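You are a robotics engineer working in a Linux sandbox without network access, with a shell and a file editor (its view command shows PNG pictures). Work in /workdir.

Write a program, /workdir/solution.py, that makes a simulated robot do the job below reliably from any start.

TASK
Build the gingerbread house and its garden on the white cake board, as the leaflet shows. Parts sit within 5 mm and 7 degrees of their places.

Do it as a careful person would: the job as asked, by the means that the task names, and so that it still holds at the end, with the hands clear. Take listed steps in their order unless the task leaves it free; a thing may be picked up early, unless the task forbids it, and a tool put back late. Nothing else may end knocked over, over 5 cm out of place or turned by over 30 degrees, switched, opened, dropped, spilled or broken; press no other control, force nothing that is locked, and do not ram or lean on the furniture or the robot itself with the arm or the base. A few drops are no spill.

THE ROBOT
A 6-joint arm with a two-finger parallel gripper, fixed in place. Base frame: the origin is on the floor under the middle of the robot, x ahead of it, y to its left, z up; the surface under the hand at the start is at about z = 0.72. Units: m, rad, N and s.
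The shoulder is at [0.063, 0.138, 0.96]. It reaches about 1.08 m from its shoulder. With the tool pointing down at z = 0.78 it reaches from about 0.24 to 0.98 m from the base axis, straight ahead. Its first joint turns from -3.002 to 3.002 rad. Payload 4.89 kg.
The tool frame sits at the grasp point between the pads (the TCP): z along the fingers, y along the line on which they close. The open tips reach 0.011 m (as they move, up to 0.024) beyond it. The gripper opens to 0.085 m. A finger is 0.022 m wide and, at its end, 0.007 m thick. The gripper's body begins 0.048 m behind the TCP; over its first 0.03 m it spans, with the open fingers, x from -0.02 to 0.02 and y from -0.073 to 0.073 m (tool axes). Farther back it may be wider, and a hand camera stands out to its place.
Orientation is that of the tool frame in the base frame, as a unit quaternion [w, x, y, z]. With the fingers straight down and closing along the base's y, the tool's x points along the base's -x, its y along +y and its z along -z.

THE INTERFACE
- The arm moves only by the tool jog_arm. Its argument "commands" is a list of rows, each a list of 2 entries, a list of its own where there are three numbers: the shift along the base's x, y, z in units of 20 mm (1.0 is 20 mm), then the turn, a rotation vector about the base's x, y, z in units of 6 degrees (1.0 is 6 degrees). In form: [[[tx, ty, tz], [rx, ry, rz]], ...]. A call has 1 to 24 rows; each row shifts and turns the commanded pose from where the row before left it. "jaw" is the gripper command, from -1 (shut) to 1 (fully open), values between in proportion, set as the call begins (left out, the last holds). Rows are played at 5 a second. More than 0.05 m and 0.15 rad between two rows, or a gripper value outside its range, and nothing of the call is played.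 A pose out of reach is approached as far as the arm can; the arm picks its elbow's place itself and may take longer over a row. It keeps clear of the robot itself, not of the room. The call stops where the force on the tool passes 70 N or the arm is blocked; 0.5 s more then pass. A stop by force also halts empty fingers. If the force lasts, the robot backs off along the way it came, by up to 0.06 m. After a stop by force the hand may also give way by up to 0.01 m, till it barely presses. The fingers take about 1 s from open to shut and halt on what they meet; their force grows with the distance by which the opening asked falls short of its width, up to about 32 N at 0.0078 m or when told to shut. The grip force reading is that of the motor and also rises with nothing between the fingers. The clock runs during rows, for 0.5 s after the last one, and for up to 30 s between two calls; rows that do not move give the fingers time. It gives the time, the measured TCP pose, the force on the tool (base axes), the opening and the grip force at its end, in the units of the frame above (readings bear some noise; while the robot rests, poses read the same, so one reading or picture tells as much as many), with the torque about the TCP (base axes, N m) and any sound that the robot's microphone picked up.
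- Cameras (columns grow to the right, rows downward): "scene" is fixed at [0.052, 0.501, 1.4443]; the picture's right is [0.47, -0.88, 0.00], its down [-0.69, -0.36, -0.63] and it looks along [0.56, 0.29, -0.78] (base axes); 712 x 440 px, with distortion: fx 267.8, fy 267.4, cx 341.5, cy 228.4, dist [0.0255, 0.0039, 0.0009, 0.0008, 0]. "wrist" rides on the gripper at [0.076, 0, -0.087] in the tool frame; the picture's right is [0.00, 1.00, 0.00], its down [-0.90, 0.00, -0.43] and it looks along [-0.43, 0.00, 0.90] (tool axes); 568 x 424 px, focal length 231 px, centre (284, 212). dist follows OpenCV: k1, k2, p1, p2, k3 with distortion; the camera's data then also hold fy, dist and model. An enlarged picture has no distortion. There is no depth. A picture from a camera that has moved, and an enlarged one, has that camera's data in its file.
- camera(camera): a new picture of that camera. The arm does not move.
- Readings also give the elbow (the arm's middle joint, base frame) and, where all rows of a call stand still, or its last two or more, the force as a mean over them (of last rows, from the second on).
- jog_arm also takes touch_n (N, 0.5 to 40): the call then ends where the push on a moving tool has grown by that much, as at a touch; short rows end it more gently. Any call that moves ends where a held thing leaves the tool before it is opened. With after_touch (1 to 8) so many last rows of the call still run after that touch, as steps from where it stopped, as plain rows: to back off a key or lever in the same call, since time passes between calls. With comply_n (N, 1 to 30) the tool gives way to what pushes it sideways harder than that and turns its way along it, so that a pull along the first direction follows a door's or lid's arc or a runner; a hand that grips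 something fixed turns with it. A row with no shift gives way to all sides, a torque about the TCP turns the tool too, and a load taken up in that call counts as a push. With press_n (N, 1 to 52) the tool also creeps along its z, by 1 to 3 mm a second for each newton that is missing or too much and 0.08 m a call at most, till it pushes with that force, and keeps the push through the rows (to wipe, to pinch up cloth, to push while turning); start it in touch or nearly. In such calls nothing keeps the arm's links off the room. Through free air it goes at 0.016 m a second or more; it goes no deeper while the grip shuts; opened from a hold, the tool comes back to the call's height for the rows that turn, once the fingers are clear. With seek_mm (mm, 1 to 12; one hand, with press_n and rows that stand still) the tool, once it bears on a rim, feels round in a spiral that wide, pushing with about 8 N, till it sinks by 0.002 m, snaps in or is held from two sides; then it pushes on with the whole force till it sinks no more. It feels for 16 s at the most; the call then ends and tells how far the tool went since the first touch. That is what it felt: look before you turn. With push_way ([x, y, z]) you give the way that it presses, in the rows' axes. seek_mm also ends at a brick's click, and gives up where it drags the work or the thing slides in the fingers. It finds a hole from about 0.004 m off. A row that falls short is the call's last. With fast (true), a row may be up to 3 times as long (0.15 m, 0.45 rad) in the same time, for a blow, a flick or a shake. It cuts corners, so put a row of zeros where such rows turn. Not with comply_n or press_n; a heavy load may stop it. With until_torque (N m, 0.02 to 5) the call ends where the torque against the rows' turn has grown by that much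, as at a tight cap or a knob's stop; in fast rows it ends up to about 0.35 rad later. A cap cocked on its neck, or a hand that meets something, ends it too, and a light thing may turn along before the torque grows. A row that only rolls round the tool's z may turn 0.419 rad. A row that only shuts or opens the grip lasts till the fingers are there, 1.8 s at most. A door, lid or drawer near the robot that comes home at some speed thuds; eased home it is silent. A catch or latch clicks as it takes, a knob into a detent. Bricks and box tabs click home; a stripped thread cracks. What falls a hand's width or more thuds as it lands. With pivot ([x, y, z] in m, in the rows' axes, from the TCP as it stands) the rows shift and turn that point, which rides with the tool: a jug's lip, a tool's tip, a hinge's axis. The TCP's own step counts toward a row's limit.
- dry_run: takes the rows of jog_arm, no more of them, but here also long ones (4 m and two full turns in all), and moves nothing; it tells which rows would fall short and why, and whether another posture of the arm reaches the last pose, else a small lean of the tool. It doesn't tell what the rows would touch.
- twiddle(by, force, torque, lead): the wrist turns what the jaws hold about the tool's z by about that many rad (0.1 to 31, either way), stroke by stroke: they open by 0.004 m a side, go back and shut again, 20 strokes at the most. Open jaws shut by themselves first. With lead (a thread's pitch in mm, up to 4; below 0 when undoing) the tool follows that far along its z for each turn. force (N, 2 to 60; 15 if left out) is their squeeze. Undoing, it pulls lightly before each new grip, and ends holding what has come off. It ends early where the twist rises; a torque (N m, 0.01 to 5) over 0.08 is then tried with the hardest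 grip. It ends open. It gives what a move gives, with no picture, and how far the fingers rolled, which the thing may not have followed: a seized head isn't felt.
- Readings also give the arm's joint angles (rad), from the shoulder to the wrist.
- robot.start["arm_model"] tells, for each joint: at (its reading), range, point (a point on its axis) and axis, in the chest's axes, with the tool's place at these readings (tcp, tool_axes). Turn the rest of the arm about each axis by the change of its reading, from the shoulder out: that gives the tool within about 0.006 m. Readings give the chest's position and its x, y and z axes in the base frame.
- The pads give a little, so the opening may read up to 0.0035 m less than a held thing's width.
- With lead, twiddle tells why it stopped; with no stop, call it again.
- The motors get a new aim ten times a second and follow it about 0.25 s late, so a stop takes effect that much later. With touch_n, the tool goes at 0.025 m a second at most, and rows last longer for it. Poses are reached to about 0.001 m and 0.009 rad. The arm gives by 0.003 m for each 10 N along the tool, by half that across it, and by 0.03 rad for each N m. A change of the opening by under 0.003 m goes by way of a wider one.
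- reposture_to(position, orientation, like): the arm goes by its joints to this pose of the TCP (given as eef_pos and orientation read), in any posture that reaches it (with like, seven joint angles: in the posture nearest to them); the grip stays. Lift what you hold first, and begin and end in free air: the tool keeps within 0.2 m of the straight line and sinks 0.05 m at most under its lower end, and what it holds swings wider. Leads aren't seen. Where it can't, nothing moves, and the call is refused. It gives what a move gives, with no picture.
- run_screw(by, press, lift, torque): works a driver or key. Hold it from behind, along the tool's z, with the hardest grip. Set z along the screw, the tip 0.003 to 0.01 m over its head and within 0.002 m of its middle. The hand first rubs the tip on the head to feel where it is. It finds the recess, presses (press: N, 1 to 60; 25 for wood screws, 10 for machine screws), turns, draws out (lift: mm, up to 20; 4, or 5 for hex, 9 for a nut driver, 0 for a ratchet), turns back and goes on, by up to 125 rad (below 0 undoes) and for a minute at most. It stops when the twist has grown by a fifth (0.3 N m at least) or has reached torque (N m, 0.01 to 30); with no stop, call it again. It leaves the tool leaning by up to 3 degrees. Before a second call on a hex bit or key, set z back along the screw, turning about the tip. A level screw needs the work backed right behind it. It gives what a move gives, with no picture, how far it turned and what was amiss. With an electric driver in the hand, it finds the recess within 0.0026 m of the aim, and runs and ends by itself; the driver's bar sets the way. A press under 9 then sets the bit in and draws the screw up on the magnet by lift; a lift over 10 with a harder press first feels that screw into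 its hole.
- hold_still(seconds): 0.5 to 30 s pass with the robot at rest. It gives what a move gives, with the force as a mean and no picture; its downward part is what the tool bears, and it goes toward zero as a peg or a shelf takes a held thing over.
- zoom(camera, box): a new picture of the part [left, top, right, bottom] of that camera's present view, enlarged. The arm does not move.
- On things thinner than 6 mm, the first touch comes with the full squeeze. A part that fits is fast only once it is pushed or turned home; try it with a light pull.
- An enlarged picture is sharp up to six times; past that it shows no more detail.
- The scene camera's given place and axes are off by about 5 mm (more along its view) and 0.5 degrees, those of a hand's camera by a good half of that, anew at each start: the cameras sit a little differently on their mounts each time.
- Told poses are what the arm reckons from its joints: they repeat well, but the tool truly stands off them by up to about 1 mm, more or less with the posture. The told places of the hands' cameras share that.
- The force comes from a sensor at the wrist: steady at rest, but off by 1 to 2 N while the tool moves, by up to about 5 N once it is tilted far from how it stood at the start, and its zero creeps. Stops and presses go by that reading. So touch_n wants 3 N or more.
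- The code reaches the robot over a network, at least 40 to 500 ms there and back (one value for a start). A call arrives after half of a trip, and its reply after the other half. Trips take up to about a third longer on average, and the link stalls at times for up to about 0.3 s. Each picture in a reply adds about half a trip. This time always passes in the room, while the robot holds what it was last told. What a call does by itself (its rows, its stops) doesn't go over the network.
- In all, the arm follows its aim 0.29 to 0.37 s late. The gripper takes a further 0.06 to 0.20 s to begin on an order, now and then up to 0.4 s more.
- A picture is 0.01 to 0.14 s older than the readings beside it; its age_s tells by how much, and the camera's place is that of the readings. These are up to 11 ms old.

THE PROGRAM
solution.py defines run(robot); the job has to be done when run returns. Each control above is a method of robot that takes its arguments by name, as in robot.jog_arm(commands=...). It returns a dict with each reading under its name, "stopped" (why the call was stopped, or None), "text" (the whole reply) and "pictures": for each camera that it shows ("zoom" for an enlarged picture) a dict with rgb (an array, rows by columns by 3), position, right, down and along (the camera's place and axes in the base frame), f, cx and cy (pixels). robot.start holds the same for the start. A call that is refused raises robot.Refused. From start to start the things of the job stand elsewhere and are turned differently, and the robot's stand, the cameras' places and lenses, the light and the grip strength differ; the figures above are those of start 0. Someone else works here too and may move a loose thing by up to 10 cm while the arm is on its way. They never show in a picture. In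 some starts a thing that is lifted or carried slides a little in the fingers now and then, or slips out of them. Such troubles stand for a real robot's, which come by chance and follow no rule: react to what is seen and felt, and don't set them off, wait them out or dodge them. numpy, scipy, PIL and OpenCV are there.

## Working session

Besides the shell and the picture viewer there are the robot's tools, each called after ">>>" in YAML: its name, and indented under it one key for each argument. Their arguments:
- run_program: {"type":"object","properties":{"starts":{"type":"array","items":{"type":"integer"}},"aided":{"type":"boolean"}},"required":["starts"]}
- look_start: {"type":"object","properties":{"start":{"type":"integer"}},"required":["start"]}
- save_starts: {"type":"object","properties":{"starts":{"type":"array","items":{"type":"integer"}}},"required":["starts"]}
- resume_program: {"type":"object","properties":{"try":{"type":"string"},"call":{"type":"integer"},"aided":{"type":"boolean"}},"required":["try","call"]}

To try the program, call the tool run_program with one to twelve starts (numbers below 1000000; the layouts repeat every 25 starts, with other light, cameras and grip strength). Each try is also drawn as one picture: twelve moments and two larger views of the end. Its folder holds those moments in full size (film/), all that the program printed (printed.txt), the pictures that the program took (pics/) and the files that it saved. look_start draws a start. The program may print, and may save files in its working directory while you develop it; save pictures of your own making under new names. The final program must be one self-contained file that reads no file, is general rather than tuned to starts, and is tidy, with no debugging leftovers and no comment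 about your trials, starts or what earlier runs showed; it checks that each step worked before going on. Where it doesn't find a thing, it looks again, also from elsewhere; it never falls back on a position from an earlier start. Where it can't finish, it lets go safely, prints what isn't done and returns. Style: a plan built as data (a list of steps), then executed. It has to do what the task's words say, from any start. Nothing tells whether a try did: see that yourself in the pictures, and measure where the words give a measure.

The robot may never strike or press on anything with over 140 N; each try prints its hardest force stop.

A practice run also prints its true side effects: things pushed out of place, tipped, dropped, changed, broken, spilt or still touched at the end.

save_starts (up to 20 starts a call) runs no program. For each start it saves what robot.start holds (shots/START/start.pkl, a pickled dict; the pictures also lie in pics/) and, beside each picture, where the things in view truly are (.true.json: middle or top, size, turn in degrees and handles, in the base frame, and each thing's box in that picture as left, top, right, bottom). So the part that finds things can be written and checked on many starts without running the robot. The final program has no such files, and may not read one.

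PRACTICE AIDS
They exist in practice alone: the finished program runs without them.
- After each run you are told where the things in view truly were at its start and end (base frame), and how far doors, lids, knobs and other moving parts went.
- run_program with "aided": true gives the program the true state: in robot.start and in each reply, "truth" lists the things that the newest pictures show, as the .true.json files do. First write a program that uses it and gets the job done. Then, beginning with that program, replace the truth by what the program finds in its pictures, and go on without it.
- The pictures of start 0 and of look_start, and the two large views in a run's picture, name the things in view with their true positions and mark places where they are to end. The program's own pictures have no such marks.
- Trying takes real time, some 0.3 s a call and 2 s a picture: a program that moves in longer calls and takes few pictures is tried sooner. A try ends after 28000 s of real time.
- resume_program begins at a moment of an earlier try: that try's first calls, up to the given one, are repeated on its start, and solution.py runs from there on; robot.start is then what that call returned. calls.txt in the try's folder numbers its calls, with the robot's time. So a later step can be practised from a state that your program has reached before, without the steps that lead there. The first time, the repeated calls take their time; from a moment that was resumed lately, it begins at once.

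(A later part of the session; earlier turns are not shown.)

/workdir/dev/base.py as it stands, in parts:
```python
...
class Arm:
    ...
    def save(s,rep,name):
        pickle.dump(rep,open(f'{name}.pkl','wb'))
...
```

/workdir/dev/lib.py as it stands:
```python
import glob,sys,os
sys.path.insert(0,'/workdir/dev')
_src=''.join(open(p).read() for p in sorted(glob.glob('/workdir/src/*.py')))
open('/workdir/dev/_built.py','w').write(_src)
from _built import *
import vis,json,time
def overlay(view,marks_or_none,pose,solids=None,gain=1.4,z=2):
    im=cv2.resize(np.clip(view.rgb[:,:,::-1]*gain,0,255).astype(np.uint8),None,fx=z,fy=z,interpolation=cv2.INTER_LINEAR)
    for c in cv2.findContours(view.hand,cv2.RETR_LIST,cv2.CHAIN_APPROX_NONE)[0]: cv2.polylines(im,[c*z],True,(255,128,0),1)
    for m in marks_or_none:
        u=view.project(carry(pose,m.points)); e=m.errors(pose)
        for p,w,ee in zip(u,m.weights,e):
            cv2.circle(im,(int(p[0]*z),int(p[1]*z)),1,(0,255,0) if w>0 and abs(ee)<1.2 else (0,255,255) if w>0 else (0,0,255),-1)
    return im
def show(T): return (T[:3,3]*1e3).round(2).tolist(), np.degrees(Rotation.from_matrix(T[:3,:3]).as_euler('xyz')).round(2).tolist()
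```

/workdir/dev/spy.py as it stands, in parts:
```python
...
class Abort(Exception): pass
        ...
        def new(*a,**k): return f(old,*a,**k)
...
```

```bash
cd /workdir; cat src/h_grasp.py; cat dev/ev.py
```

```text
# ---------------------------------------------------------------- choosing grasps

@dataclass(eq=False)
class Pinch:
    """Where the pads may bear on a part (mm)."""
    spots: list             # points midway between the pads that they should cover
    ways: list              # the directions along which they may close
    width: float
    shut: float             # the opening asked for: a light grip, as biscuits snap, but one that the fingers are sure of
    open: float             # the opening to come and go with
    floor: float = -99      # the fingertips stay above this height of the part
    play: float = 0.7       # degrees by which the part may sit askew between the pads
    cost: float = 0

    def __post_init__(self):
        self.spots, self.floor = np.array(self.spots, float) * MM, self.floor * MM
        self.width, self.shut, self.open = self.width * MM, self.shut * MM, self.open * MM
        self.axes = [frame(np.column_stack([np.cross(way, down), way, down])) @ turn(0, angle, 0)
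                     for way in self.ways for down in [unit(np.cross(way, np.cross(way, UP)))]
                     for angle in np.arange(-180, 180, 10) * DEG]


ACROSS_X, ACROSS_Y = ([level(angle), -level(angle)] for angle in (0, np.pi / 2))
CORNERWISE = [level(angle * DEG) for angle in (40, 140, 220, 320)]
ALL_ROUND = [level(angle) for angle in np.arange(0, 360, 15) * DEG]


def by_the_faces(shape, depth):
    low = shape.high / MM - depth
    return Pinch([(x, 0, low + z) for x in (-6, 0, 6) for z in (3, 8, 13)], ACROSS_Y, 6, 4.55, 12)


PINCHES = {
    GABLE: [by_the_faces(GABLE, 40)], WALL: [by_the_faces(WALL, 22)], FENCE: [by_the_faces(FENCE, 20)],
    FOOT: [by_the_faces(FOOT, 30)], TIP: [by_the_faces(TIP, 18)],
    ROOF: [Pinch([(0, 0, z) for z in range(10, 17)], ALL_ROUND, 17.6, 15, 30, floor=7.5, play=2)],
    CHIMNEY: [Pinch([(x, 0, z) for x in (-5, 0, 5) for z in (22, 27, 32)], ACROSS_Y, 22.4, 20.2, 34),
              Pinch([(0, y, z) for y in (-3, 0, 3) for z in (22, 27, 32)], ACROSS_X, 33.9, 31.7, 46, cost=0.3),
              Pinch([(0, 0, z) for z in (22, 27, 32)], CORNERWISE, 40.2, 37.7, 52, play=6, cost=4)],
    LOLLIPOP: [Pinch(np.vstack([np.eye(3), -np.eye(3)]) * 2.5 + BALL_AT * UP, ALL_ROUND, 21.8, 19, 32, play=4)],
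    **{shape: [Pinch([(0, 0, z) for z in range(7, 13)], ALL_ROUND, 17.6, 15, 28, play=2)] for shape in GUMDROPS.values()},
}


@dataclass
class Transfer:
    """A way to take a part from where it is to a goal."""
    pinch: Pinch
    hold: np.ndarray        # the tool's pose in the part's frame
    goal: np.ndarray        # the part's pose at the end
    cost: float


AWKWARD = 3.3       # the cost of a transfer above which a stop on the way is considered
PAD_PLACES = np.array([(aside, 0, depth) for aside in np.arange(-9, 10, 1.5) for depth in np.arange(0, 17, 0.75)]) * MM


def pads_on(pinch, axes, poses, obstacles):
    """The hold with those axes that covers the spots best, the fingertips staying free at all of the part's poses."""
    reach, middle = tip_reach(pinch.width), pinch.spots.mean(0)
    spots = (pinch.spots - middle) @ axes[:3, :3] - PAD_PLACES[:, None]
    cover = np.clip(np.minimum(11 * MM - abs(spots[..., 0]), -spots[..., 2]) / (2.5 * MM), 0, 1).mean(1)
    costs = 4 * (1 - cover) + 12 * abs(PAD_PLACES[:, 0]) + 8 * PAD_PLACES[:, 2]
    tips = np.array([(x * 11 * MM, side * y, 0) for x in (-1, 0, 1) for side in (-1, 1)
                     for y in (pinch.width / 2, pinch.open / 2 + 7 * MM)])
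    tips = middle + (PAD_PLACES[:, None] + tips) @ axes[:3, :3].T
    gaps = np.min([obstacles.gaps(carry(pose, tips).reshape(-1, 3), 0.01).reshape(len(tips), -1).min(1) for pose in poses], 0)
    costs = costs + 150 * np.maximum(3 * MM - gaps, 0)
    costs[(gaps < 1.3 * MM) | (tips[..., 2].min(1) < pinch.floor) | (cover < 0.5)] = np.inf
    best = costs.argmin()
    return frame(axes[:3, :3], middle + axes[:3, :3] @ (PAD_PLACES[best] - reach * UP)), costs[best]


def stand_off(shape, transfer):
    """How far the tool draws back along its z to have the fingertips well clear of the part."""
    corners = carry(inverse(transfer.hold), shape.cloud)
    between = corners[(abs(corners[:, 0]) < 0.02) & (abs(corners[:, 1]) < transfer.pinch.open / 2 + 0.015)]
    return tip_reach(transfer.pinch.width) - between[:, 2].min() + 0.012


def strain(tool):
    """A cost for leaning the tool and for coming near the arm's limits; inf out of reach."""
    lean = angle_between(tool[:3, 2], -UP)
    joints = joints_for(tool) if lean < 72 * DEG else None
    if joints is None:
        return np.inf
    margin = np.minimum(joints - JOINT_RANGE[:, 0], JOINT_RANGE[:, 1] - joints)
    return (lean / (45 * DEG)) ** 2 + 3 * np.maximum(0.35 - margin, 0).sum() + 0.04 * abs(joints[5])


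def ranked_grasps(thing, goal, obstacles):
    """The grasps (cost, pinch, axes, goal as spun) that may serve at both ends, by a rough cost."""
    shape, options, tolls = thing.shape, [], {}

    def toll(tool, pinch):
        key = (pinch, *np.round(tool[:3].ravel(), 4))
        if key not in tolls:
            tolls[key] = strain(tool)
            if tolls[key] < np.inf:
                tolls[key] += 200 * max(-obstacles.room(tool, pinch.open), 0)
        return tolls[key]

    ends = [goal @ spin for spin in spins(shape)]
    for pinch in PINCHES[shape]:
        for axes in pinch.axes:
            rough = frame(axes[:3, :3], pinch.spots.mean(0) - tip_reach(pinch.width) * axes[:3, 2])
            tool, blind = thing.pose @ rough, max(goal[2, :3] @ axes[:3, 0], 0)
            if abs(tool[2, 1]) < 0.45 and toll(tool, pinch) < np.inf:
                cost = toll(tool, pinch) + 6 * tool[2, 1] ** 2 + pinch.cost + (3 if shape is LOLLIPOP else 0.3) * blind
                options += [(cost + toll(end @ rough, pinch), pinch, axes, end) for end in ends]
    return sorted((option for option in options if option[0] < np.inf), key=lambda option: option[0])


def best_transfer(scene, thing, goal, patience=120):
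    """The cheapest way to take a part to a goal in one grasp, or None."""
    shape, everything, others = thing.shape, Obstacles(scene), Obstacles(scene, thing)
    lifts = [others.lift_to_clear(shape, pose) + 0.03 for pose in (thing.pose, goal)]
    best, hopeless = None, set()
    for cost, pinch, axes, end in ranked_grasps(thing, goal, others):
        sites = [(pinch, *np.round((pose @ axes)[:3].ravel(), 4)) for pose in (thing.pose, end)]
        if patience <= 0 or best and cost >= best.cost:
            break
        if hopeless.intersection(sites):
            continue
        patience -= 4 if best else 1
        hold, fit_cost = pads_on(pinch, axes, (thing.pose, end), others)
        if fit_cost == np.inf:
            hopeless.update(site for site, pose in zip(sites, (thing.pose, end))
                            if pads_on(pinch, axes, (pose,), others)[1] == np.inf)
            continue
        transfer = Transfer(pinch, hold, end, cost + fit_cost)
        back = shift(0, 0, -stand_off(shape, transfer))
        for site, pose, lift, obstacles in zip(sites, (thing.pose, end), lifts, (everything, others)):
            tool = pose @ hold
            room = min([obstacles.room(step, pinch.open) for step in [tool] + line(tool, tool @ back, 0.012)]
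                       + [others.room(step, pinch.width) for step in line(tool, moved(tool, lift * UP), 0.015)])
            if room < 0.8 * MM:
                hopeless.add(site)
                break
            transfer.cost += 100 * max(3 * MM - room, 0) + 30 * max(0.016 - obstacles.room(tool @ back, pinch.open), 0)
        else:
            best = transfer if best is None or transfer.cost < best.cost else best
    return best


def parking_places(scene, thing, rest):
    """Poses in which a part could rest so on the pink board, with room all round; the handiest first."""
    if MAT not in scene.furniture:
        return []
    shape, mat, obstacles = thing.shape, scene.furniture[MAT].pose, Obstacles(scene, thing)
    tipped, period = RESTS[shape][rest]
    places = []
    for yaw in np.arange(0, period, 45 * DEG) if period else [0]:
        lying = turn(0, 0, yaw) @ resting(shape, tipped)
        points, options = carry(lying, shape.sketch[:50]), []
        for x, y in product(np.arange(-0.09, 0.091, 0.02), np.arange(-0.1, 0.061, 0.02)):
            if (abs(points[:, :2] + (x, y)) < (0.125, 0.135)).all():
                gap = obstacles.tree.query(carry(mat, points + (x, y, 0)), distance_upper_bound=0.06)[0].min()
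                options += [(min(gap, 0.06) - 0.05 * np.hypot(x + 0.02, y + 0.03), mat @ shift(x, y, 0) @ lying)] * bool(gap > 0.012)
        places += sorted(options, key=lambda option: -option[0])[:1]
    return [pose for _, pose in sorted(places, key=lambda place: -place[0])]


def next_transfer(scene, thing, goal, stops=2):
    """The first transfer on a way to the goal with at most so many stops on the pink board; or None.

    Its cost is that of the worst transfer on the way; a stop is made only where going direct is awkward.
    """
    best, start = best_transfer(scene, thing, goal, 150 if stops else 50), thing.pose
    for further in range(stops):
        for place in (place for rest in range(len(RESTS[thing.shape])) for place in parking_places(scene, thing, rest)):
            if best and best.cost < AWKWARD or best and further:
                return best
            first = best_transfer(scene, thing, place, 50)
            if first:
                thing.pose = place
                onward = next_transfer(scene, thing.squared(), goal, further)
                thing.pose = start
                if onward:
                    first.cost = max(first.cost - first.pinch.cost, onward.cost) + 0.6
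                    best = first if best is None or first.cost < best.cost else best
    return best
"""ev.py RUN call [call...] : overlays of the fits at those calls"""
from lib import *
import pickle,sys,glob
from PIL import Image
NAMES={s.name:s for s in list(KIT)+[BOARD,RACK,MAT,LEAFLET]}
def rundir(r): return r if os.path.isdir(r) else sorted(glob.glob(f'/workdir/runs/{r}' if '_' in r else f'/workdir/runs/*_start{r}'))[-1]
def events(r): return pickle.load(open(rundir(r)+'/events.pkl','rb'))
def scene_of(e):
    sc=Scene(); sc.top=e['top']; sc.wall=e['wall']; sc.clutter=0
    for n,p,placed in e['things']:
        sh=NAMES[n]
        if sh in KIT: sc.parts.append(Thing(sh,p,{True:'placed',False:'loose'}.get(placed,placed)))
        else: sc.furniture[sh]=Thing(sh,p)
    return sc
def lens_of(e):
    l=Lens(); l.seat,l.mount,l.white=e['seat'],e['mount'],e['white']; return l
@lru_cache(None)
def picfiles(d):
    calls=[int(l.split()[0]) for l in open(d+'/calls.txt') if l.split()[-1] in ('zoom','camera')]
    files=sorted((f for f in glob.glob(d+'/pics/*.png') if not os.path.basename(f).startswith('000_')),key=lambda f:int(os.path.basename(f).split('_')[0]))
    if len(calls)!=len(files): print('pictures',len(files),'calls',len(calls))
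    return dict(zip(calls,files))
def view_of(r,call,lens,opening=0.085):
    p=picfiles(rundir(r))[call]; d=json.load(open(p[:-4]+'.json'))
    d['rgb']=np.array(Image.open(p).convert('RGB')); v=View(d,lens,opening); v.call=call; return v
def nearest(E,call): 
    return min(E,key=lambda e:abs(e['calls']-call))
def outline(im,v,shape,pose,col,z=1):
    eye=carry(inverse(pose),v.pose[:3,3])
    for s in shape.solids:
        a,b=s.rim(eye)
        for p,q in zip(v.project(carry(pose,a)),v.project(carry(pose,b))):
            cv2.line(im,tuple(np.clip(p*z*8,-3e4,3e4).astype(int)),tuple(np.clip(q*z*8,-3e4,3e4).astype(int)),col,1,cv2.LINE_AA,3)
def bright(v): return float(np.clip(150/np.percentile(v.rgb.mean(2),75),1,3))
def picture(r,call,E=None,z=1):
    E=E or events(r); es=[e for e in E if any(c==call for c,_ in e.get('views',[]))]
    e=es[0] if es else nearest(E,call); op=dict(e.get('views',[])).get(call,0.085)
    v=view_of(r,call,lens_of(e),op); sc=scene_of(e); marks=[]; pose=np.eye(4)
    if es and 'name' in e:
        sh=NAMES[e['name']]; pose=e['fitted']; th=next((t for t in sc.parts if np.allclose(t.pose,e['prior'])),None)
        marks=outline_marks(v,sh.solids,pose,2.5,sc.hidden(v,th) if th else v.hand,floor_under(sc,th) if th else -np.inf)
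    im=overlay(v,marks,pose,gain=bright(v),z=z)
    if es and 'name' in e and len(sum([list(m.weights) for m in marks],[]))<25: outline(im,v,sh,pose,(255,0,255),z)
    cv2.putText(im,str(call),(4,16),0,0.55,(0,0,0),3); cv2.putText(im,str(call),(4,16),0,0.55,(255,255,255),1)
    return im
if __name__=='__main__':
    r=sys.argv[1]; E=events(r); ims=[picture(r,int(c),E) for c in sys.argv[2:]]
    vis.mosaic(ims,'/workdir/pics/m.png',2 if len(ims) in (2,4) else 3,True,scale=1 if len(ims)<=4 else 0.8)
```

```bash
cd /workdir/dev; python3 ev.py 550 240 243 251 269 272 280
```

```text
(no output)
```

View /workdir/pics/m.png

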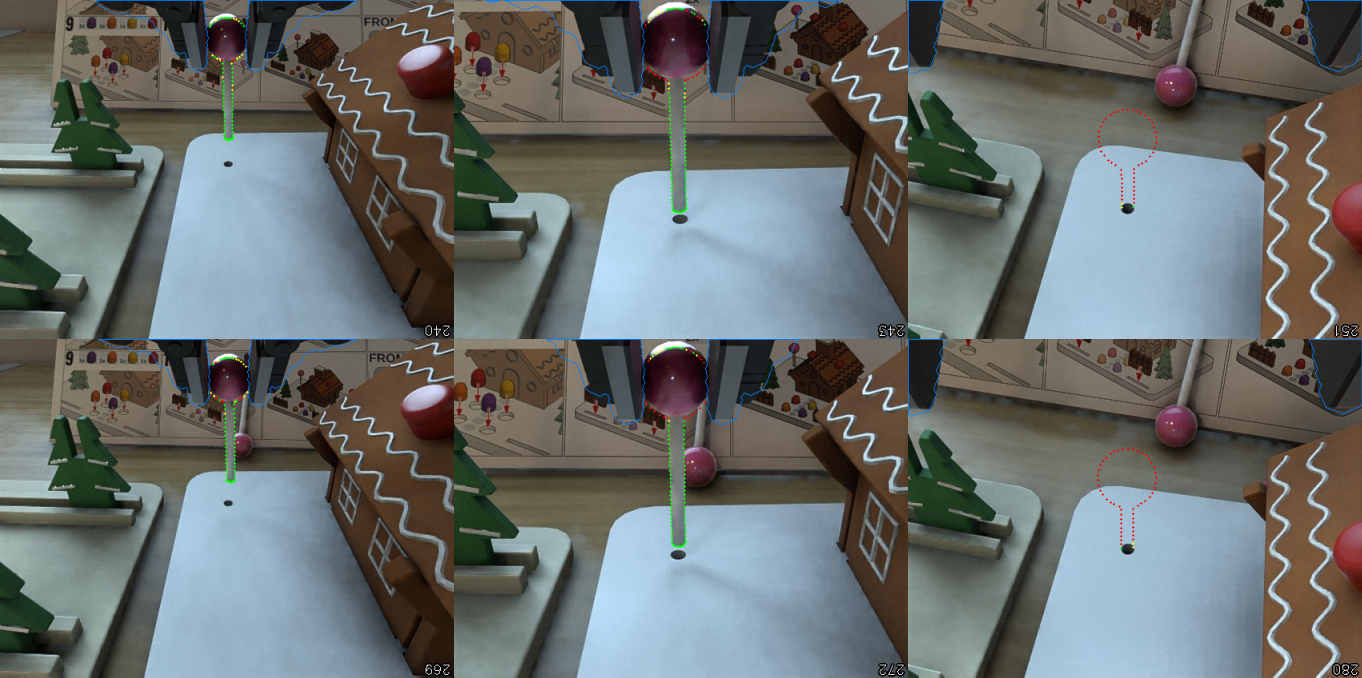

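```bash
cd /workdir/runs; for s in 554 559; do echo == $s; awk '/STEP front gable/{f=1} f' 023_start$s/log.txt | cut -c1-180 | head -22;  awk '/STEP left roof/{f=1} f' 023_start$s/log.txt | cut -c1-180 | head -16; done
```

```text
== 554
STEP front gable c88 t187 real 264
   refit c90 gable merit 0.95 fill 1.00 n 102/103 moved [-2.22, 0.96, 0.05] [-0.3, 0.4, 0.0]
   plan cpu 0.9 from [369.0, 837.0, 781.0] up 1.00 lean 10>10 cost 0.35 hold [-2.7, 0.0, 88.2] [180.0, 10.0, 180.0] 
      c92 t197 follow 1 {'jaw': 12.0} z 880.2 F [0.2, -0.6, -0.3] open 12.0 sq 0.0 
   refit c94 gable merit 0.94 fill 1.00 n 140/145 moved [-0.63, -0.79, 0.02] [-0.1, -0.0, 0.1]
      c96 t204 follow 14 {'touch_n': 5} z 811.6 F [-0.1, -1.5, 0.1] open 12.0 sq 0.0 
      c97 t206 follow 1 {'jaw': 4.5} z 811.7 F [-0.2, -1.2, -0.0] open 6.0 sq 5.9 
   load c101 share 0.99 n 71 grip pt [-1.21, 0.55, -0.73] turn(tool) [-0.0, 3.6, 0.7] foot(world) [-1.96, 3.07, 1.08]
   board c101 share 1.00 n 255 [1.3, -0.44, -0.01] [0.0, 0.0, -0.0] True
      c103 t220 follow 5 {'touch_n': 4} z 830.8 F [0.5, 0.5, 0.3] open 6.0 sq 6.3 
   load c104 share 0.93 n 102 grip pt [0.51, 0.12, 0.01] turn(tool) [0.0, 0.3, 0.1] foot(world) [-0.5, 0.67, -0.13]
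   board c104 share 1.00 n 274 [-0.11, 0.14, 0.02] [0.0, -0.0, -0.0] True
      c106 t224 follow 15 {'touch_n': 3} z 815.7 F [0.5, 1.1, 0.3] open 6.0 sq 6.3 stopped in row 12: the force on the tool changed by as much as was asked; the commanded po
      c107 t242 follow 3 {'press_n': 4, 'seek_mm': 2, 'push_way': [0, 0, -1]} z 811.6 F [-0.8, 0.6, 3.7] open 6.0 sq 6.2 
   release: on board [-0.6, -7.2, -13.7] [-0.3, -0.2, -0.0] off [0.15, 0.94, 0.29] [-0.3, 0.0, -0.0]
      c108 t244 follow 1 {'jaw': 12.0} z 811.6 F [0.2, 0.6, 0.5] open 12.0 sq 0.1 
   refit c112 gable merit 0.15 fill 1.00 n 13/66 moved [-0.37, 0.41, 0.2] [-0.3, -0.1, 0.5]
   refit c114 gable merit 0.61 fill 0.99 n 54/82 moved [1.7, 1.72, 1.28] [-1.0, -3.5, 2.9]
   board c114 share 0.98 n 253 [-0.7, -0.39, -0.05] [-0.0, -0.0, 0.0] True
   CHECK front gable True 3.5 mm 4.7 deg [3.1, -3.1, -12.6] [1.7, -3.2, 2.8]
STEP left wall c114 t254 real 355
   refit c116 wall merit 0.95 fill 1.00 n 90/91 moved [-0.15, 0.69, 0.02] [-0.3, 0.3, 0.0]
STEP left roof c160 t348 real 472
   refit c162 roof merit 0.92 fill 1.00 n 173/184 moved [-1.41, -0.37, -0.06] [0.2, -0.3, 0.0]
   plan cpu 2.4 from [683.0, 357.0, 732.0] up 1.00 lean 20>20 cost 0.84 hold [0.2, -0.0, 34.3] [180.0, 20.0, 180.0] 
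      c164 t359 follow 1 {'jaw': 30.0} z 839.8 F [0.3, 0.8, 0.1] open 30.0 sq 0.0 
   refit c166 roof merit 0.90 fill 1.00 n 245/267 moved [0.23, 0.15, 0.18] [0.1, 0.1, -0.0]
      c168 t366 follow 7 {'touch_n': 5} z 763.7 F [0.5, 1.7, 0.7] open 30.0 sq 0.0 
      c169 t367 follow 1 {'jaw': 15.0} z 763.6 F [0.4, 1.6, 0.8] open 17.6 sq 6.3 
   load c173 share 0.81 n 152 grip pt [-0.63, 0.72, 0.56] turn(tool) [-0.4, 0.2, -0.1] foot(world) [-0.82, -0.28, -0.72]
   board c173 share 0.98 n 119 [-0.56, -0.43, -0.05] [0.0, -0.0, 0.1] True
      c175 t381 follow 5 {'touch_n': 4} z 838.6 F [-0.1, 1.7, 1.1] open 17.6 sq 5.9 stopped in row 5: the force on the tool changed by as much as was asked; the commanded pos
   load c177 share 0.80 n 148 grip pt [-0.29, 0.21, 0.19] turn(tool) [-0.7, 7.8, -0.0] foot(world) [0.48, -1.0, 0.94]
   board c177 share 1.00 n 113 [-0.07, -0.01, -0.05] [0.0, -0.0, 0.0] True
      c179 t387 follow 5 {'touch_n': 4} z 840.5 F [-0.3, 1.1, 0.7] open 17.6 sq 6.0 stopped in row 5: the force on the tool changed by as much as was asked; the commanded pos
   load c181 share 0.72 n 129 grip pt [-0.3, -0.0, 0.23] turn(tool) [-0.7, 7.6, 0.2] foot(world) [0.58, -0.83, 0.9]
   board c181 share 1.00 n 119 [0.06, -0.12, -0.03] [0.0, -0.0, 0.0] True
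      c183 t392 follow 5 {'touch_n': 4} z 842.4 F [-0.3, 0.5, 0.1] open 17.6 sq 6.4 stopped in row 5: the force on the tool changed by as much as was asked; the commanded pos
== 559
STEP front gable c60 t124 real 192
   refit c62 gable merit 0.82 fill 1.00 n 84/98 moved [-0.53, 0.79, -0.24] [0.6, 0.3, 0.7]
   plan cpu 0.7 from [241.0, 747.0, 781.0] up 1.00 lean 1>0 cost 0.24 hold [-0.0, 0.0, 89.9] [180.0, 0.0, 0.0] 
      c64 t132 follow 1 {'jaw': 12.0} z 889.1 F [1.0, -0.1, 0.4] open 12.1 sq 0.2 
   refit c66 gable merit 0.87 fill 1.00 n 135/151 moved [-0.72, -0.49, 0.01] [-0.3, 0.3, -0.1]
      c68 t140 follow 13 {'touch_n': 5} z 817.5 F [0.1, 0.1, 0.4] open 12.1 sq 0.0 
      c69 t141 follow 1 {'jaw': 4.5} z 817.4 F [0.1, 0.2, 0.3] open 6.0 sq 7.4 
   load c73 share 0.91 n 84 grip pt [-0.49, -0.1, 0.01] turn(tool) [0.1, -0.9, 0.0] foot(world) [0.93, -1.33, -0.0]
   board c73 share 1.00 n 223 [-0.38, 0.17, -0.06] [0.0, 0.0, 0.0] True
      c75 t155 follow 5 {'touch_n': 4} z 832.6 F [1.2, -0.1, 0.5] open 6.0 sq 7.6 
   load c76 share 0.98 n 112 grip pt [-0.03, -0.02, -0.04] turn(tool) [0.0, 0.1, 0.0] foot(world) [-0.12, 0.02, 0.04]
   board c76 share 1.00 n 220 [-0.03, -0.25, -0.01] [0.0, -0.0, -0.0] True
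      c78 t158 follow 15 {'touch_n': 3} z 824.9 F [0.7, 0.3, 0.2] open 6.0 sq 7.7 stopped in row 7: the force on the tool changed by as much as was asked; the commanded pos
      c79 t164 follow 3 {'press_n': 4, 'seek_mm': 2, 'push_way': [0, 0, -1]} z 819.5 F [0.8, -0.6, 3.0] open 6.0 sq 7.8 stopped in row 3: it sank and bears again, or is held from t
   release: on board [-0.7, -6.9, -8.0] [0.5, -0.7, -0.0] off [-0.37, -1.21, 6.03] [0.2, 0.8, -0.0]
      c80 t166 follow 1 {'jaw': 12.0} z 819.5 F [1.0, -0.1, -0.0] open 12.1 sq 0.1 
   refit c84 gable merit 0.21 fill 1.00 n 24/97 moved [1.55, 0.82, 1.38] [0.8, 3.1, -0.6]
   refit c86 gable merit 0.30 fill 1.00 n 28/82 moved [0.46, 1.4, 0.61] [0.6, 1.4, -0.9]
   refit c88 gable merit 0.57 fill 1.00 n 49/79 moved [1.1, 0.77, 0.57] [4.8, -1.8, -0.3]
   board c88 share 0.99 n 253 [0.28, 0.12, -0.04] [-0.0, 0.0, 0.0] True
   CHECK front gable True 1.2 mm 5.2 deg [2.2, -13.2, -13.2] [-4.5, -2.4, -0.2]
STEP left wall c88 t178 real 261
STEP left roof c135 t284 real 401
   refit c137 roof merit 0.91 fill 1.00 n 169/182 moved [0.2, 0.22, -0.44] [-0.1, -0.3, -0.3]
   plan cpu 2.5 from [645.0, 148.0, 731.0] up 1.00 lean 20>20 cost 0.83 hold [0.2, -0.0, 34.3] [180.0, 20.0, 180.0] 
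      c139 t294 follow 1 {'jaw': 30.0} z 839.6 F [0.7, 0.1, 0.4] open 29.9 sq 0.0 
   refit c141 roof merit 0.84 fill 1.00 n 226/264 moved [-0.35, 0.43, 0.19] [0.1, 0.1, 0.1]
      c143 t301 follow 7 {'touch_n': 5} z 762.9 F [1.0, -1.0, 0.9] open 29.9 sq 0.0 
      c144 t302 follow 1 {'jaw': 15.0} z 763.0 F [0.9, -0.5, 0.6] open 17.7 sq 7.4 
   load c147 share 0.84 n 157 grip pt [-0.09, -0.14, 0.02] turn(tool) [0.1, -0.3, -0.0] foot(world) [-0.03, -0.21, -0.1]
   board c147 share 0.97 n 115 [-0.28, 0.25, 0.03] [0.0, 0.0, 0.1] True
      c149 t312 follow 4 {'touch_n': 4} z 837.3 F [1.9, -0.6, 2.6] open 17.7 sq 7.3 
      c150 t313 follow 8 {'touch_n': 3} z 835.4 F [1.1, -1.2, -0.2] open 17.7 sq 7.5 stopped in row 4: the force on the tool changed by as much as was asked; the commanded pos
   load c152 share 0.82 n 156 grip pt [-0.28, -0.01, -0.07] turn(tool) [0.9, 7.1, 0.2] foot(world) [-0.71, 0.55, 1.08]
   board c152 share 0.98 n 110 [-0.08, -0.04, -0.01] [0.0, 0.0, -0.0] True
      c154 t318 follow 5 {'touch_n': 4} z 838.7 F [1.1, -0.6, 0.0] open 17.7 sq 7.2 stopped in row 5: the force on the tool changed by as much as was asked; the commanded pos
   load c156 share 0.79 n 144 grip pt [-0.34, 0.07, 0.17] turn(tool) [-0.7, 6.5, 0.2] foot(world) [-0.35, 0.73, 0.75]
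   board c156 share 0.99 n 103 [0.19, -0.17, 0.02] [0.0, 0.0, -0.0] True
```

```bash
cd /workdir/dev; python3 ev.py 554 101 104 114; cp ../pics/m.png ../pics/a.png; python3 ev.py 559 73 76 88; python3 -c "
from PIL import Image
a=Image.open('/workdir/pics/a.png');b=Image.open('/workdir/pics/m.png')
c=Image.new('RGB',(a.width,a.height+b.height));c.paste(a,(0,0));c.paste(b,(0,a.height));c.save('/workdir/pics/m.png');print(c.size)"
```

```text
(1704, 848)
```

View /workdir/pics/m.png

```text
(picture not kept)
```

```bash
cd /workdir; cat src/c_vision.py
```

```text
# ---------------------------------------------------------------- pictures

# Where each material lies in the plane of log(red / green), log(blue / green), with the cake board at 0, 0.
TINTS = {
    "brown": [(0.27, -0.21), (0.62, -0.21), (1.15, -0.6), (1.0, -1.1), (0.66, -0.93)],
    "green": [(-0.1, -0.22), (-0.5, -0.1), (-1.4, -0.6), (-0.8, -1.4), (0.0, -0.8)],
    "red": [(0.72, 0.04), (2.6, 0.35), (2.6, -0.9), (1.2, -0.5), (0.72, -0.22)],
    "pink": [(0.56, 0.07), (1.6, 0.22), (1.6, 0.9), (0.5, 0.33)],
    "purple": [(0.05, 0.3), (0.38, 0.28), (1.3, 1.0), (0.5, 1.7)],
    "orange": [(0.45, -0.8), (0.68, -0.72), (1.3, -1.1), (1.3, -2.6), (0.55, -2.6)],
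    "yellow": [(0.0, -0.7), (0.3, -0.75), (0.44, -0.95), (0.54, -2.6), (0.0, -2.6)],
    "mat": [(0.12, 0.14), (0.12, -0.05), (0.35, -0.19), (0.55, -0.15), (0.52, 0.2)],
}
TINT_STEP, TINT_CELLS = 0.01, 600
COVERED, ALIKE = 1, 2       # bits of a mask: something is in front; something of the same colour is behind


def tint_table(polygon):
    """How far inside the polygon each tint lies; below 0 outside."""
    inside = np.zeros((TINT_CELLS, TINT_CELLS), np.uint8)
    cv2.fillPoly(inside, [np.round(np.array(polygon) / TINT_STEP + TINT_CELLS / 2).astype(np.int32)], 1)
    depth = cv2.distanceTransform(inside, cv2.DIST_L2, 3) - cv2.distanceTransform(1 - inside, cv2.DIST_L2, 3)
    return depth * TINT_STEP


TINT_TABLES = {name: tint_table(polygon) for name, polygon in TINTS.items()}


def tint_of(rgb):
    logs = np.log(np.maximum(rgb, 0) + 3)
    return logs[..., [0, 2]] - logs[..., 1:2]


def softly(values, width):
    return 0.5 + 0.5 * np.tanh(values / width)


class Lens:
    """What has been learnt about the hand camera: its told mount on the tool, its true seat on that, its white."""

    def __init__(self):
        self.mount, self.seat, self.sightings = CAMERA, np.eye(4), 0
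        self.white = np.array([-0.1, 0.1])

    def note_mount(self, mount):
        self.sightings += 1
        self.mount = nudged(self.mount, offset(self.mount, mount) / self.sightings)

    def kinship(self, rgb, colour):
        """How far inside a material's range of tints each colour lies."""
        cells = np.clip((tint_of(rgb) - self.white) / TINT_STEP + TINT_CELLS / 2 + 0.5, 0, TINT_CELLS - 1).astype(int)
        return TINT_TABLES[colour][cells[..., 1], cells[..., 0]]


class View:
    """One picture of the hand camera."""

    def __init__(self, picture, lens, opening):
        self.lens, self.f, self.centre = lens, picture["f"], np.array([picture["cx"], picture["cy"]])
        axes = np.column_stack([picture[name] for name in ("right", "down", "along")])
        self.told = frame(Rotation.from_matrix(axes).as_matrix(), picture["position"])
        self.rgb = picture["rgb"].astype(np.float32)
        self.size = np.array(self.rgb.shape[1::-1])
        self.hand = self.hand_mask(opening)

    @property
    def pose(self):
        return self.told @ self.lens.seat

    @property
    def tool(self):
        return self.told @ inverse(self.lens.mount)

    def pixels(self, seen):
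        return self.centre + self.f * seen[..., :2] / np.maximum(seen[..., 2:], 5 * MM)

    def project(self, points):
        return self.pixels(carry(inverse(self.pose), points))

    def scale(self, point):
        """Pixels to the metre at that point."""
        return self.f / max(carry(inverse(self.pose), point)[2], 0.02)

    def rays(self, pixels):
        return np.concatenate([(pixels - self.centre) / self.f, np.ones(np.shape(pixels)[:-1] + (1,))], -1) @ self.pose[:3, :3].T

    def on_plane(self, pixels, z):
        rays, eye = self.rays(pixels), self.pose[:3, 3]
        return eye + rays * (z - eye[2]) / np.minimum(rays[..., 2:], -0.02)

    def blank(self):
        return np.zeros(self.rgb.shape[:2], np.uint8)

    def hand_mask(self, opening):
        mask = self.blank()
        balls = gripper_balls(opening)
        seen = carry(inverse(self.lens.mount @ self.lens.seat), balls[:, :3])
        angles = np.arange(8) * np.pi / 4
        for middle, radius in zip(seen, balls[:, 3] * 1.15 + 0.7 * MM):
            if middle[2] > radius + 10 * MM:
                side = unit(np.cross(middle, [0, 1, 0]))
                ring = np.outer(np.cos(angles), side) + np.outer(np.sin(angles), unit(np.cross(middle, side)))
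                cv2.fillConvexPoly(mask, np.clip(self.pixels(middle + radius * ring), -4000, 4000).astype(np.int32), 1)
        return mask

    def read(self, image, pixels, outside=0):
        """The image's values at a grid of pixel places."""
        places = (pixels - 0.5).astype(np.float32)
        return cv2.remap(image, places[..., 0], places[..., 1], cv2.INTER_LINEAR, borderValue=outside)

    def at(self, mask, pixels, outside=1):
        inside = ((pixels >= 0) & (pixels < self.size)).all(-1)
        cells = np.clip(pixels, 0, self.size - 1).astype(int)
        return np.where(inside, mask[cells[..., 1], cells[..., 0]], outside)

    def holds(self, point):
        return carry(inverse(self.pose), point)[2] > 0.03 and self.at(self.blank(), self.project(point)) == 0

    def shows(self, colour, scale):
        """How surely each pixel has that colour, bridging lines of icing. Pale, white and dark are matters of degree."""
        smooth = cv2.GaussianBlur(self.rgb, (0, 0), max(0.7, 0.4 * MM * scale))
        if colour == "pale":
            return np.clip(1 + (tint_of(smooth)[..., 1] - self.lens.white[1]) / 0.8, 0, 1).astype(np.float32)
        if colour == "white":
            light = np.log(smooth[..., 1] + smooth[..., 2] + 10)
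            return 0.5 + 0.6 * (light - np.median(light[self.hand == 0]))
        bridge = np.ones((2 * int((7 if colour == "dark" else 2.5) * MM * scale) + 3,) * 2, np.uint8)
        if colour == "dark":
            light = np.log(smooth.mean(2) + 5)
            return np.clip(cv2.morphologyEx(light, cv2.MORPH_BLACKHAT, bridge) / 0.5, 0, 1)
        likeness = softly(self.lens.kinship(smooth, colour), 0.055).astype(np.float32)
        if colour == "brown":
            likeness *= np.clip((tint_of(smooth)[..., 0] - self.lens.white[0]) / 0.55, 0, 1.1) ** 1.5
        return cv2.morphologyEx(likeness, cv2.MORPH_CLOSE, bridge) if colour in ("brown", "green") else likeness

    def silhouette(self, solids, pose, mask=None):
        mask = self.blank() if mask is None else mask
        local = inverse(self.pose) @ pose
        for solid in solids:
            seen = carry(local, solid.points)
            if seen[:, 2].min() > 10 * MM:
                solid.paint(mask, self.pixels(seen), inverse(local)[:3, 3])
        return mask


# ---------------------------------------------------------------- fitting shapes to pictures

@dataclass
class Marks:
    """Points of a shape's outline, and where a picture has that outline."""
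    view: View
    points: np.ndarray
    normals: np.ndarray
    found: np.ndarray
    weights: np.ndarray

    def errors(self, pose):
        return ((self.view.project(carry(pose, self.points)) - self.found) * self.normals).sum(1)


def spread(view, pose, starts, ends, gap=5.0):
    """Points along edges, a few pixels apart, with their pixels and the edges' normals in the picture."""
    run = view.project(carry(pose, ends)) - view.project(carry(pose, starts))
    length = np.minimum(np.linalg.norm(run, axis=1), 2000)
    counts = np.where(length > 0.7, np.maximum(length // gap, 1), 0).astype(int)
    edge = np.repeat(np.arange(len(counts)), counts)
    share = (np.arange(len(edge)) - (np.cumsum(counts) - counts)[edge] + 0.5) / counts[edge]
    points = starts[edge] + share[:, None] * (ends - starts)[edge]
    return points, view.project(carry(pose, points)), unit(run[edge][:, ::-1] * [-1, 1])


def find_edges(view, points, pixels, normals, reach, judge):
    """Along each normal, the sharpest step that judge(inside, outside) takes for the one sought."""
    if not len(points):
        return Marks(view, points, normals, pixels, np.zeros(0))
    side = 5
    steps = 0.5 * np.arange(-int(2 * reach) - 2 * side, int(2 * reach) + 2 * side + 1)
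    places = pixels[:, None] + normals[:, None] * steps[None, :, None]
    across = normals[:, None, ::-1] * [-1, 1]
    profile = sum(view.read(view.rgb, places + k * across) for k in (-1.0, 0.0, 1.0)) / 3
    smooth = gaussian_filter1d(profile, 1.6, axis=1)
    trust = judge(smooth[:, :-2 * side], smooth[:, 2 * side:])
    slope = np.linalg.norm(gaussian_filter1d(profile, 1.6, axis=1, order=1), axis=2)[:, side:-side]
    steps = steps[side:-side]
    peaks = (slope >= np.roll(slope, 1, 1)) & (slope > np.roll(slope, -1, 1)) & (abs(steps) <= reach)
    contrast = slope / (smooth[:, side:-side].mean(2) + 10)
    score = peaks * trust * np.sqrt(contrast) * (1 - 0.5 * (steps / (reach + side)) ** 2)
    row, best = np.arange(len(points)), np.clip(score.argmax(1), 1, len(steps) - 2)
    before, top, after = slope[row, best - 1], slope[row, best], slope[row, best + 1]
    place = steps[best] + 0.25 * np.clip((before - after) / np.minimum(before - 2 * top + after, -1e-6), -1, 1)
    weights = (score[row, best] > 0) * trust[row, best] * np.clip(contrast[row, best] / 0.015, 0, 1)
    return Marks(view, points, normals, pixels + normals * place[:, None], weights * (weights > 0.15))


def colour_judge(lens, colour):
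    """A measure of whether an edge has that colour inside and another outside."""
    def judge(inside, outside):
        if colour == "white":
            greyer = np.linalg.norm(tint_of(outside) - lens.white, axis=-1) - np.linalg.norm(tint_of(inside) - lens.white, axis=-1)
            return np.maximum(np.clip(greyer / 0.12, 0, 1), darker_inside(outside, inside))
        within, without = lens.kinship(inside, colour), lens.kinship(outside, colour)
        apart = (np.minimum(within, 0.07) - without) / 0.1
        if colour == "brown":
            apart = np.maximum(apart, (tint_of(inside) - tint_of(outside))[..., 0] / 0.15 - 0.3)
        return np.clip(apart, 0, 1) * softly(within + 0.08, 0.04)
    return judge


def darker_inside(inside, outside):
    return np.clip((np.log((outside.mean(-1) + 5) / (inside.mean(-1) + 5)) - 0.03) / 0.1, 0, 1)


def any_step(inside, outside):
    tinted = np.clip(np.linalg.norm(tint_of(inside) - tint_of(outside), axis=-1) / 0.15 - 0.2, 0, 1)
    return np.maximum(tinted, np.maximum(darker_inside(inside, outside), darker_inside(outside, inside)))


def nearer(trimming, body, eye):
    """Whether an eye is on the trimming's side of the body."""
    return (eye - trimming.points.mean(0))[2] * (trimming.points.mean(0) - body.points.mean(0))[2] > 0


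def unhidden(view, hidden, pixels, normals):
    margin = ((pixels > 4) & (pixels < view.size - 4)).all(1)
    return margin & ~np.any([view.at(hidden, pixels + k * normals) for k in (-3, 0, 3)], 0)


def outline_marks(view, solids, pose, reach, hidden, floor=-np.inf):
    """Marks on the outlines of solids (a body and its trimmings), but for what is hidden or lower than floor."""
    eye, marks = carry(inverse(pose), view.pose[:3, 3]), []
    whole, trimmings = view.silhouette(solids, pose), view.silhouette(solids[1:], pose)
    for solid in (solid for solid in solids if solid.colour):
        points, pixels, normals = spread(view, pose, *solid.rim(eye))
        keep, judge = carry(pose, points)[:, 2] > floor, colour_judge(view.lens, solid.colour)
        free = view.at(whole, pixels + 2 * normals) == 0
        if solid is solids[0]:
            keep &= unhidden(view, hidden, pixels, normals) & free & (view.at(trimmings, pixels - 2 * normals) == 0)
        else:
            keep &= unhidden(view, hidden & COVERED, pixels, normals) & (free | nearer(solid, solids[0], eye))
            judge = any_step if solid.colour == "white" else judge
        marks.append(find_edges(view, points[keep], pixels[keep], normals[keep], reach, judge))
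    return marks


def board_marks(view, pose, reach, hidden):
    """Marks on the rims of the cake board's slots, holes and wells."""
    rims = [np.c_[rim, np.zeros(len(rim))] * MM for rim in SLOTS + HOLES + WELLS]
    points, pixels, normals = spread(view, pose, np.vstack(rims), np.vstack([np.roll(rim, -1, 0) for rim in rims]))
    keep = unhidden(view, hidden, pixels, normals)
    return [find_edges(view, points[keep], pixels[keep], normals[keep], reach, darker_inside)]


@dataclass
class Fit:
    pose: np.ndarray
    sought: int         # outline points that should show
    count: int          # those found in place
    fill: float = 0.0   # how much of the body shows in the right colour

    @property
    def share(self):
        return self.count / max(self.sought, 1)

    @property
    def merit(self):
        return self.share * self.fill * self.count / (self.count + 4)

    def good(self, share=0.5, count=15):
        return self.share >= share and self.count >= count


def fit(pose, views, marker, slack, reaches, about):
    """Moves a pose till the marks of marker(view, pose, reach in pixels) lie on its outline.

    slack says how far it is likely to be off, in shifts and turns in the axes of about; reaches (m) narrow the search.
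    """
    start, step, weight = pose, np.zeros(6), 1 / np.asarray(slack, float) ** 2
    axes, marks = about[:3, :3], []
    scales = {view: view.scale(about[:3, 3]) for view in views}
    for reach in reaches:
        marks = [m for view in views for m in marker(view, pose, float(np.clip(reach * scales[view], 2, 45)))]
        for _ in range(4):
            normal, pull = np.diag(weight), -weight * step
            for m in marks:
                camera, world = m.view.pose, carry(pose, m.points)
                seen = carry(inverse(camera), world)
                slope = np.c_[m.normals, -(m.normals * seen[:, :2]).sum(1) / seen[:, 2]] * m.view.f / seen[:, 2:]
                slope = slope @ camera[:3, :3].T
                rows = np.c_[slope @ axes, np.cross(world - carry(about, step[:3]), slope) @ axes]
                errors, width = m.errors(pose), max(0.7, reach * scales[m.view] / 3)
                trust = m.weights / (1 + (errors / width) ** 2) ** 2 / (4 + width ** 2)
                normal = normal + rows.T @ (rows * trust[:, None])
                pull = pull - rows.T @ (errors * trust)
            step = step + np.linalg.solve(normal, pull)
            pose = nudged(about, step) @ inverse(about) @ start
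    close = [(m.weights > 0) & (abs(m.errors(pose)) < max(1.2, 0.45 * MM * scales[m.view])) for m in marks]
    close = np.concatenate(close + [np.zeros(0, bool)])
    return Fit(pose, len(close), int(close.sum()))


def slack_of(shifts, turns):
    """Six slacks from millimetres and degrees."""
    return np.r_[np.broadcast_to(shifts, 3) * MM, np.broadcast_to(turns, 3) * DEG]


def fit_shape(shape, pose, views, slack, reaches, hidden=None, floor=-np.inf, about=None):
    def marker(view, trial, reach):
        return outline_marks(view, shape.solids, trial, reach, hidden[view] if hidden else view.hand, floor)
    about = frame(origin=carry(pose, shape.middle)) if about is None else about
    return fit(pose, views, marker, slack, np.array(reaches) * MM, about)


def fit_board(pose, views, slack, reaches, hidden=None):
    def marker(view, trial, reach):
        return board_marks(view, trial, reach, hidden[view] if hidden else view.hand)
    return fit(pose, views, marker, slack, np.array(reaches) * MM, pose)
```

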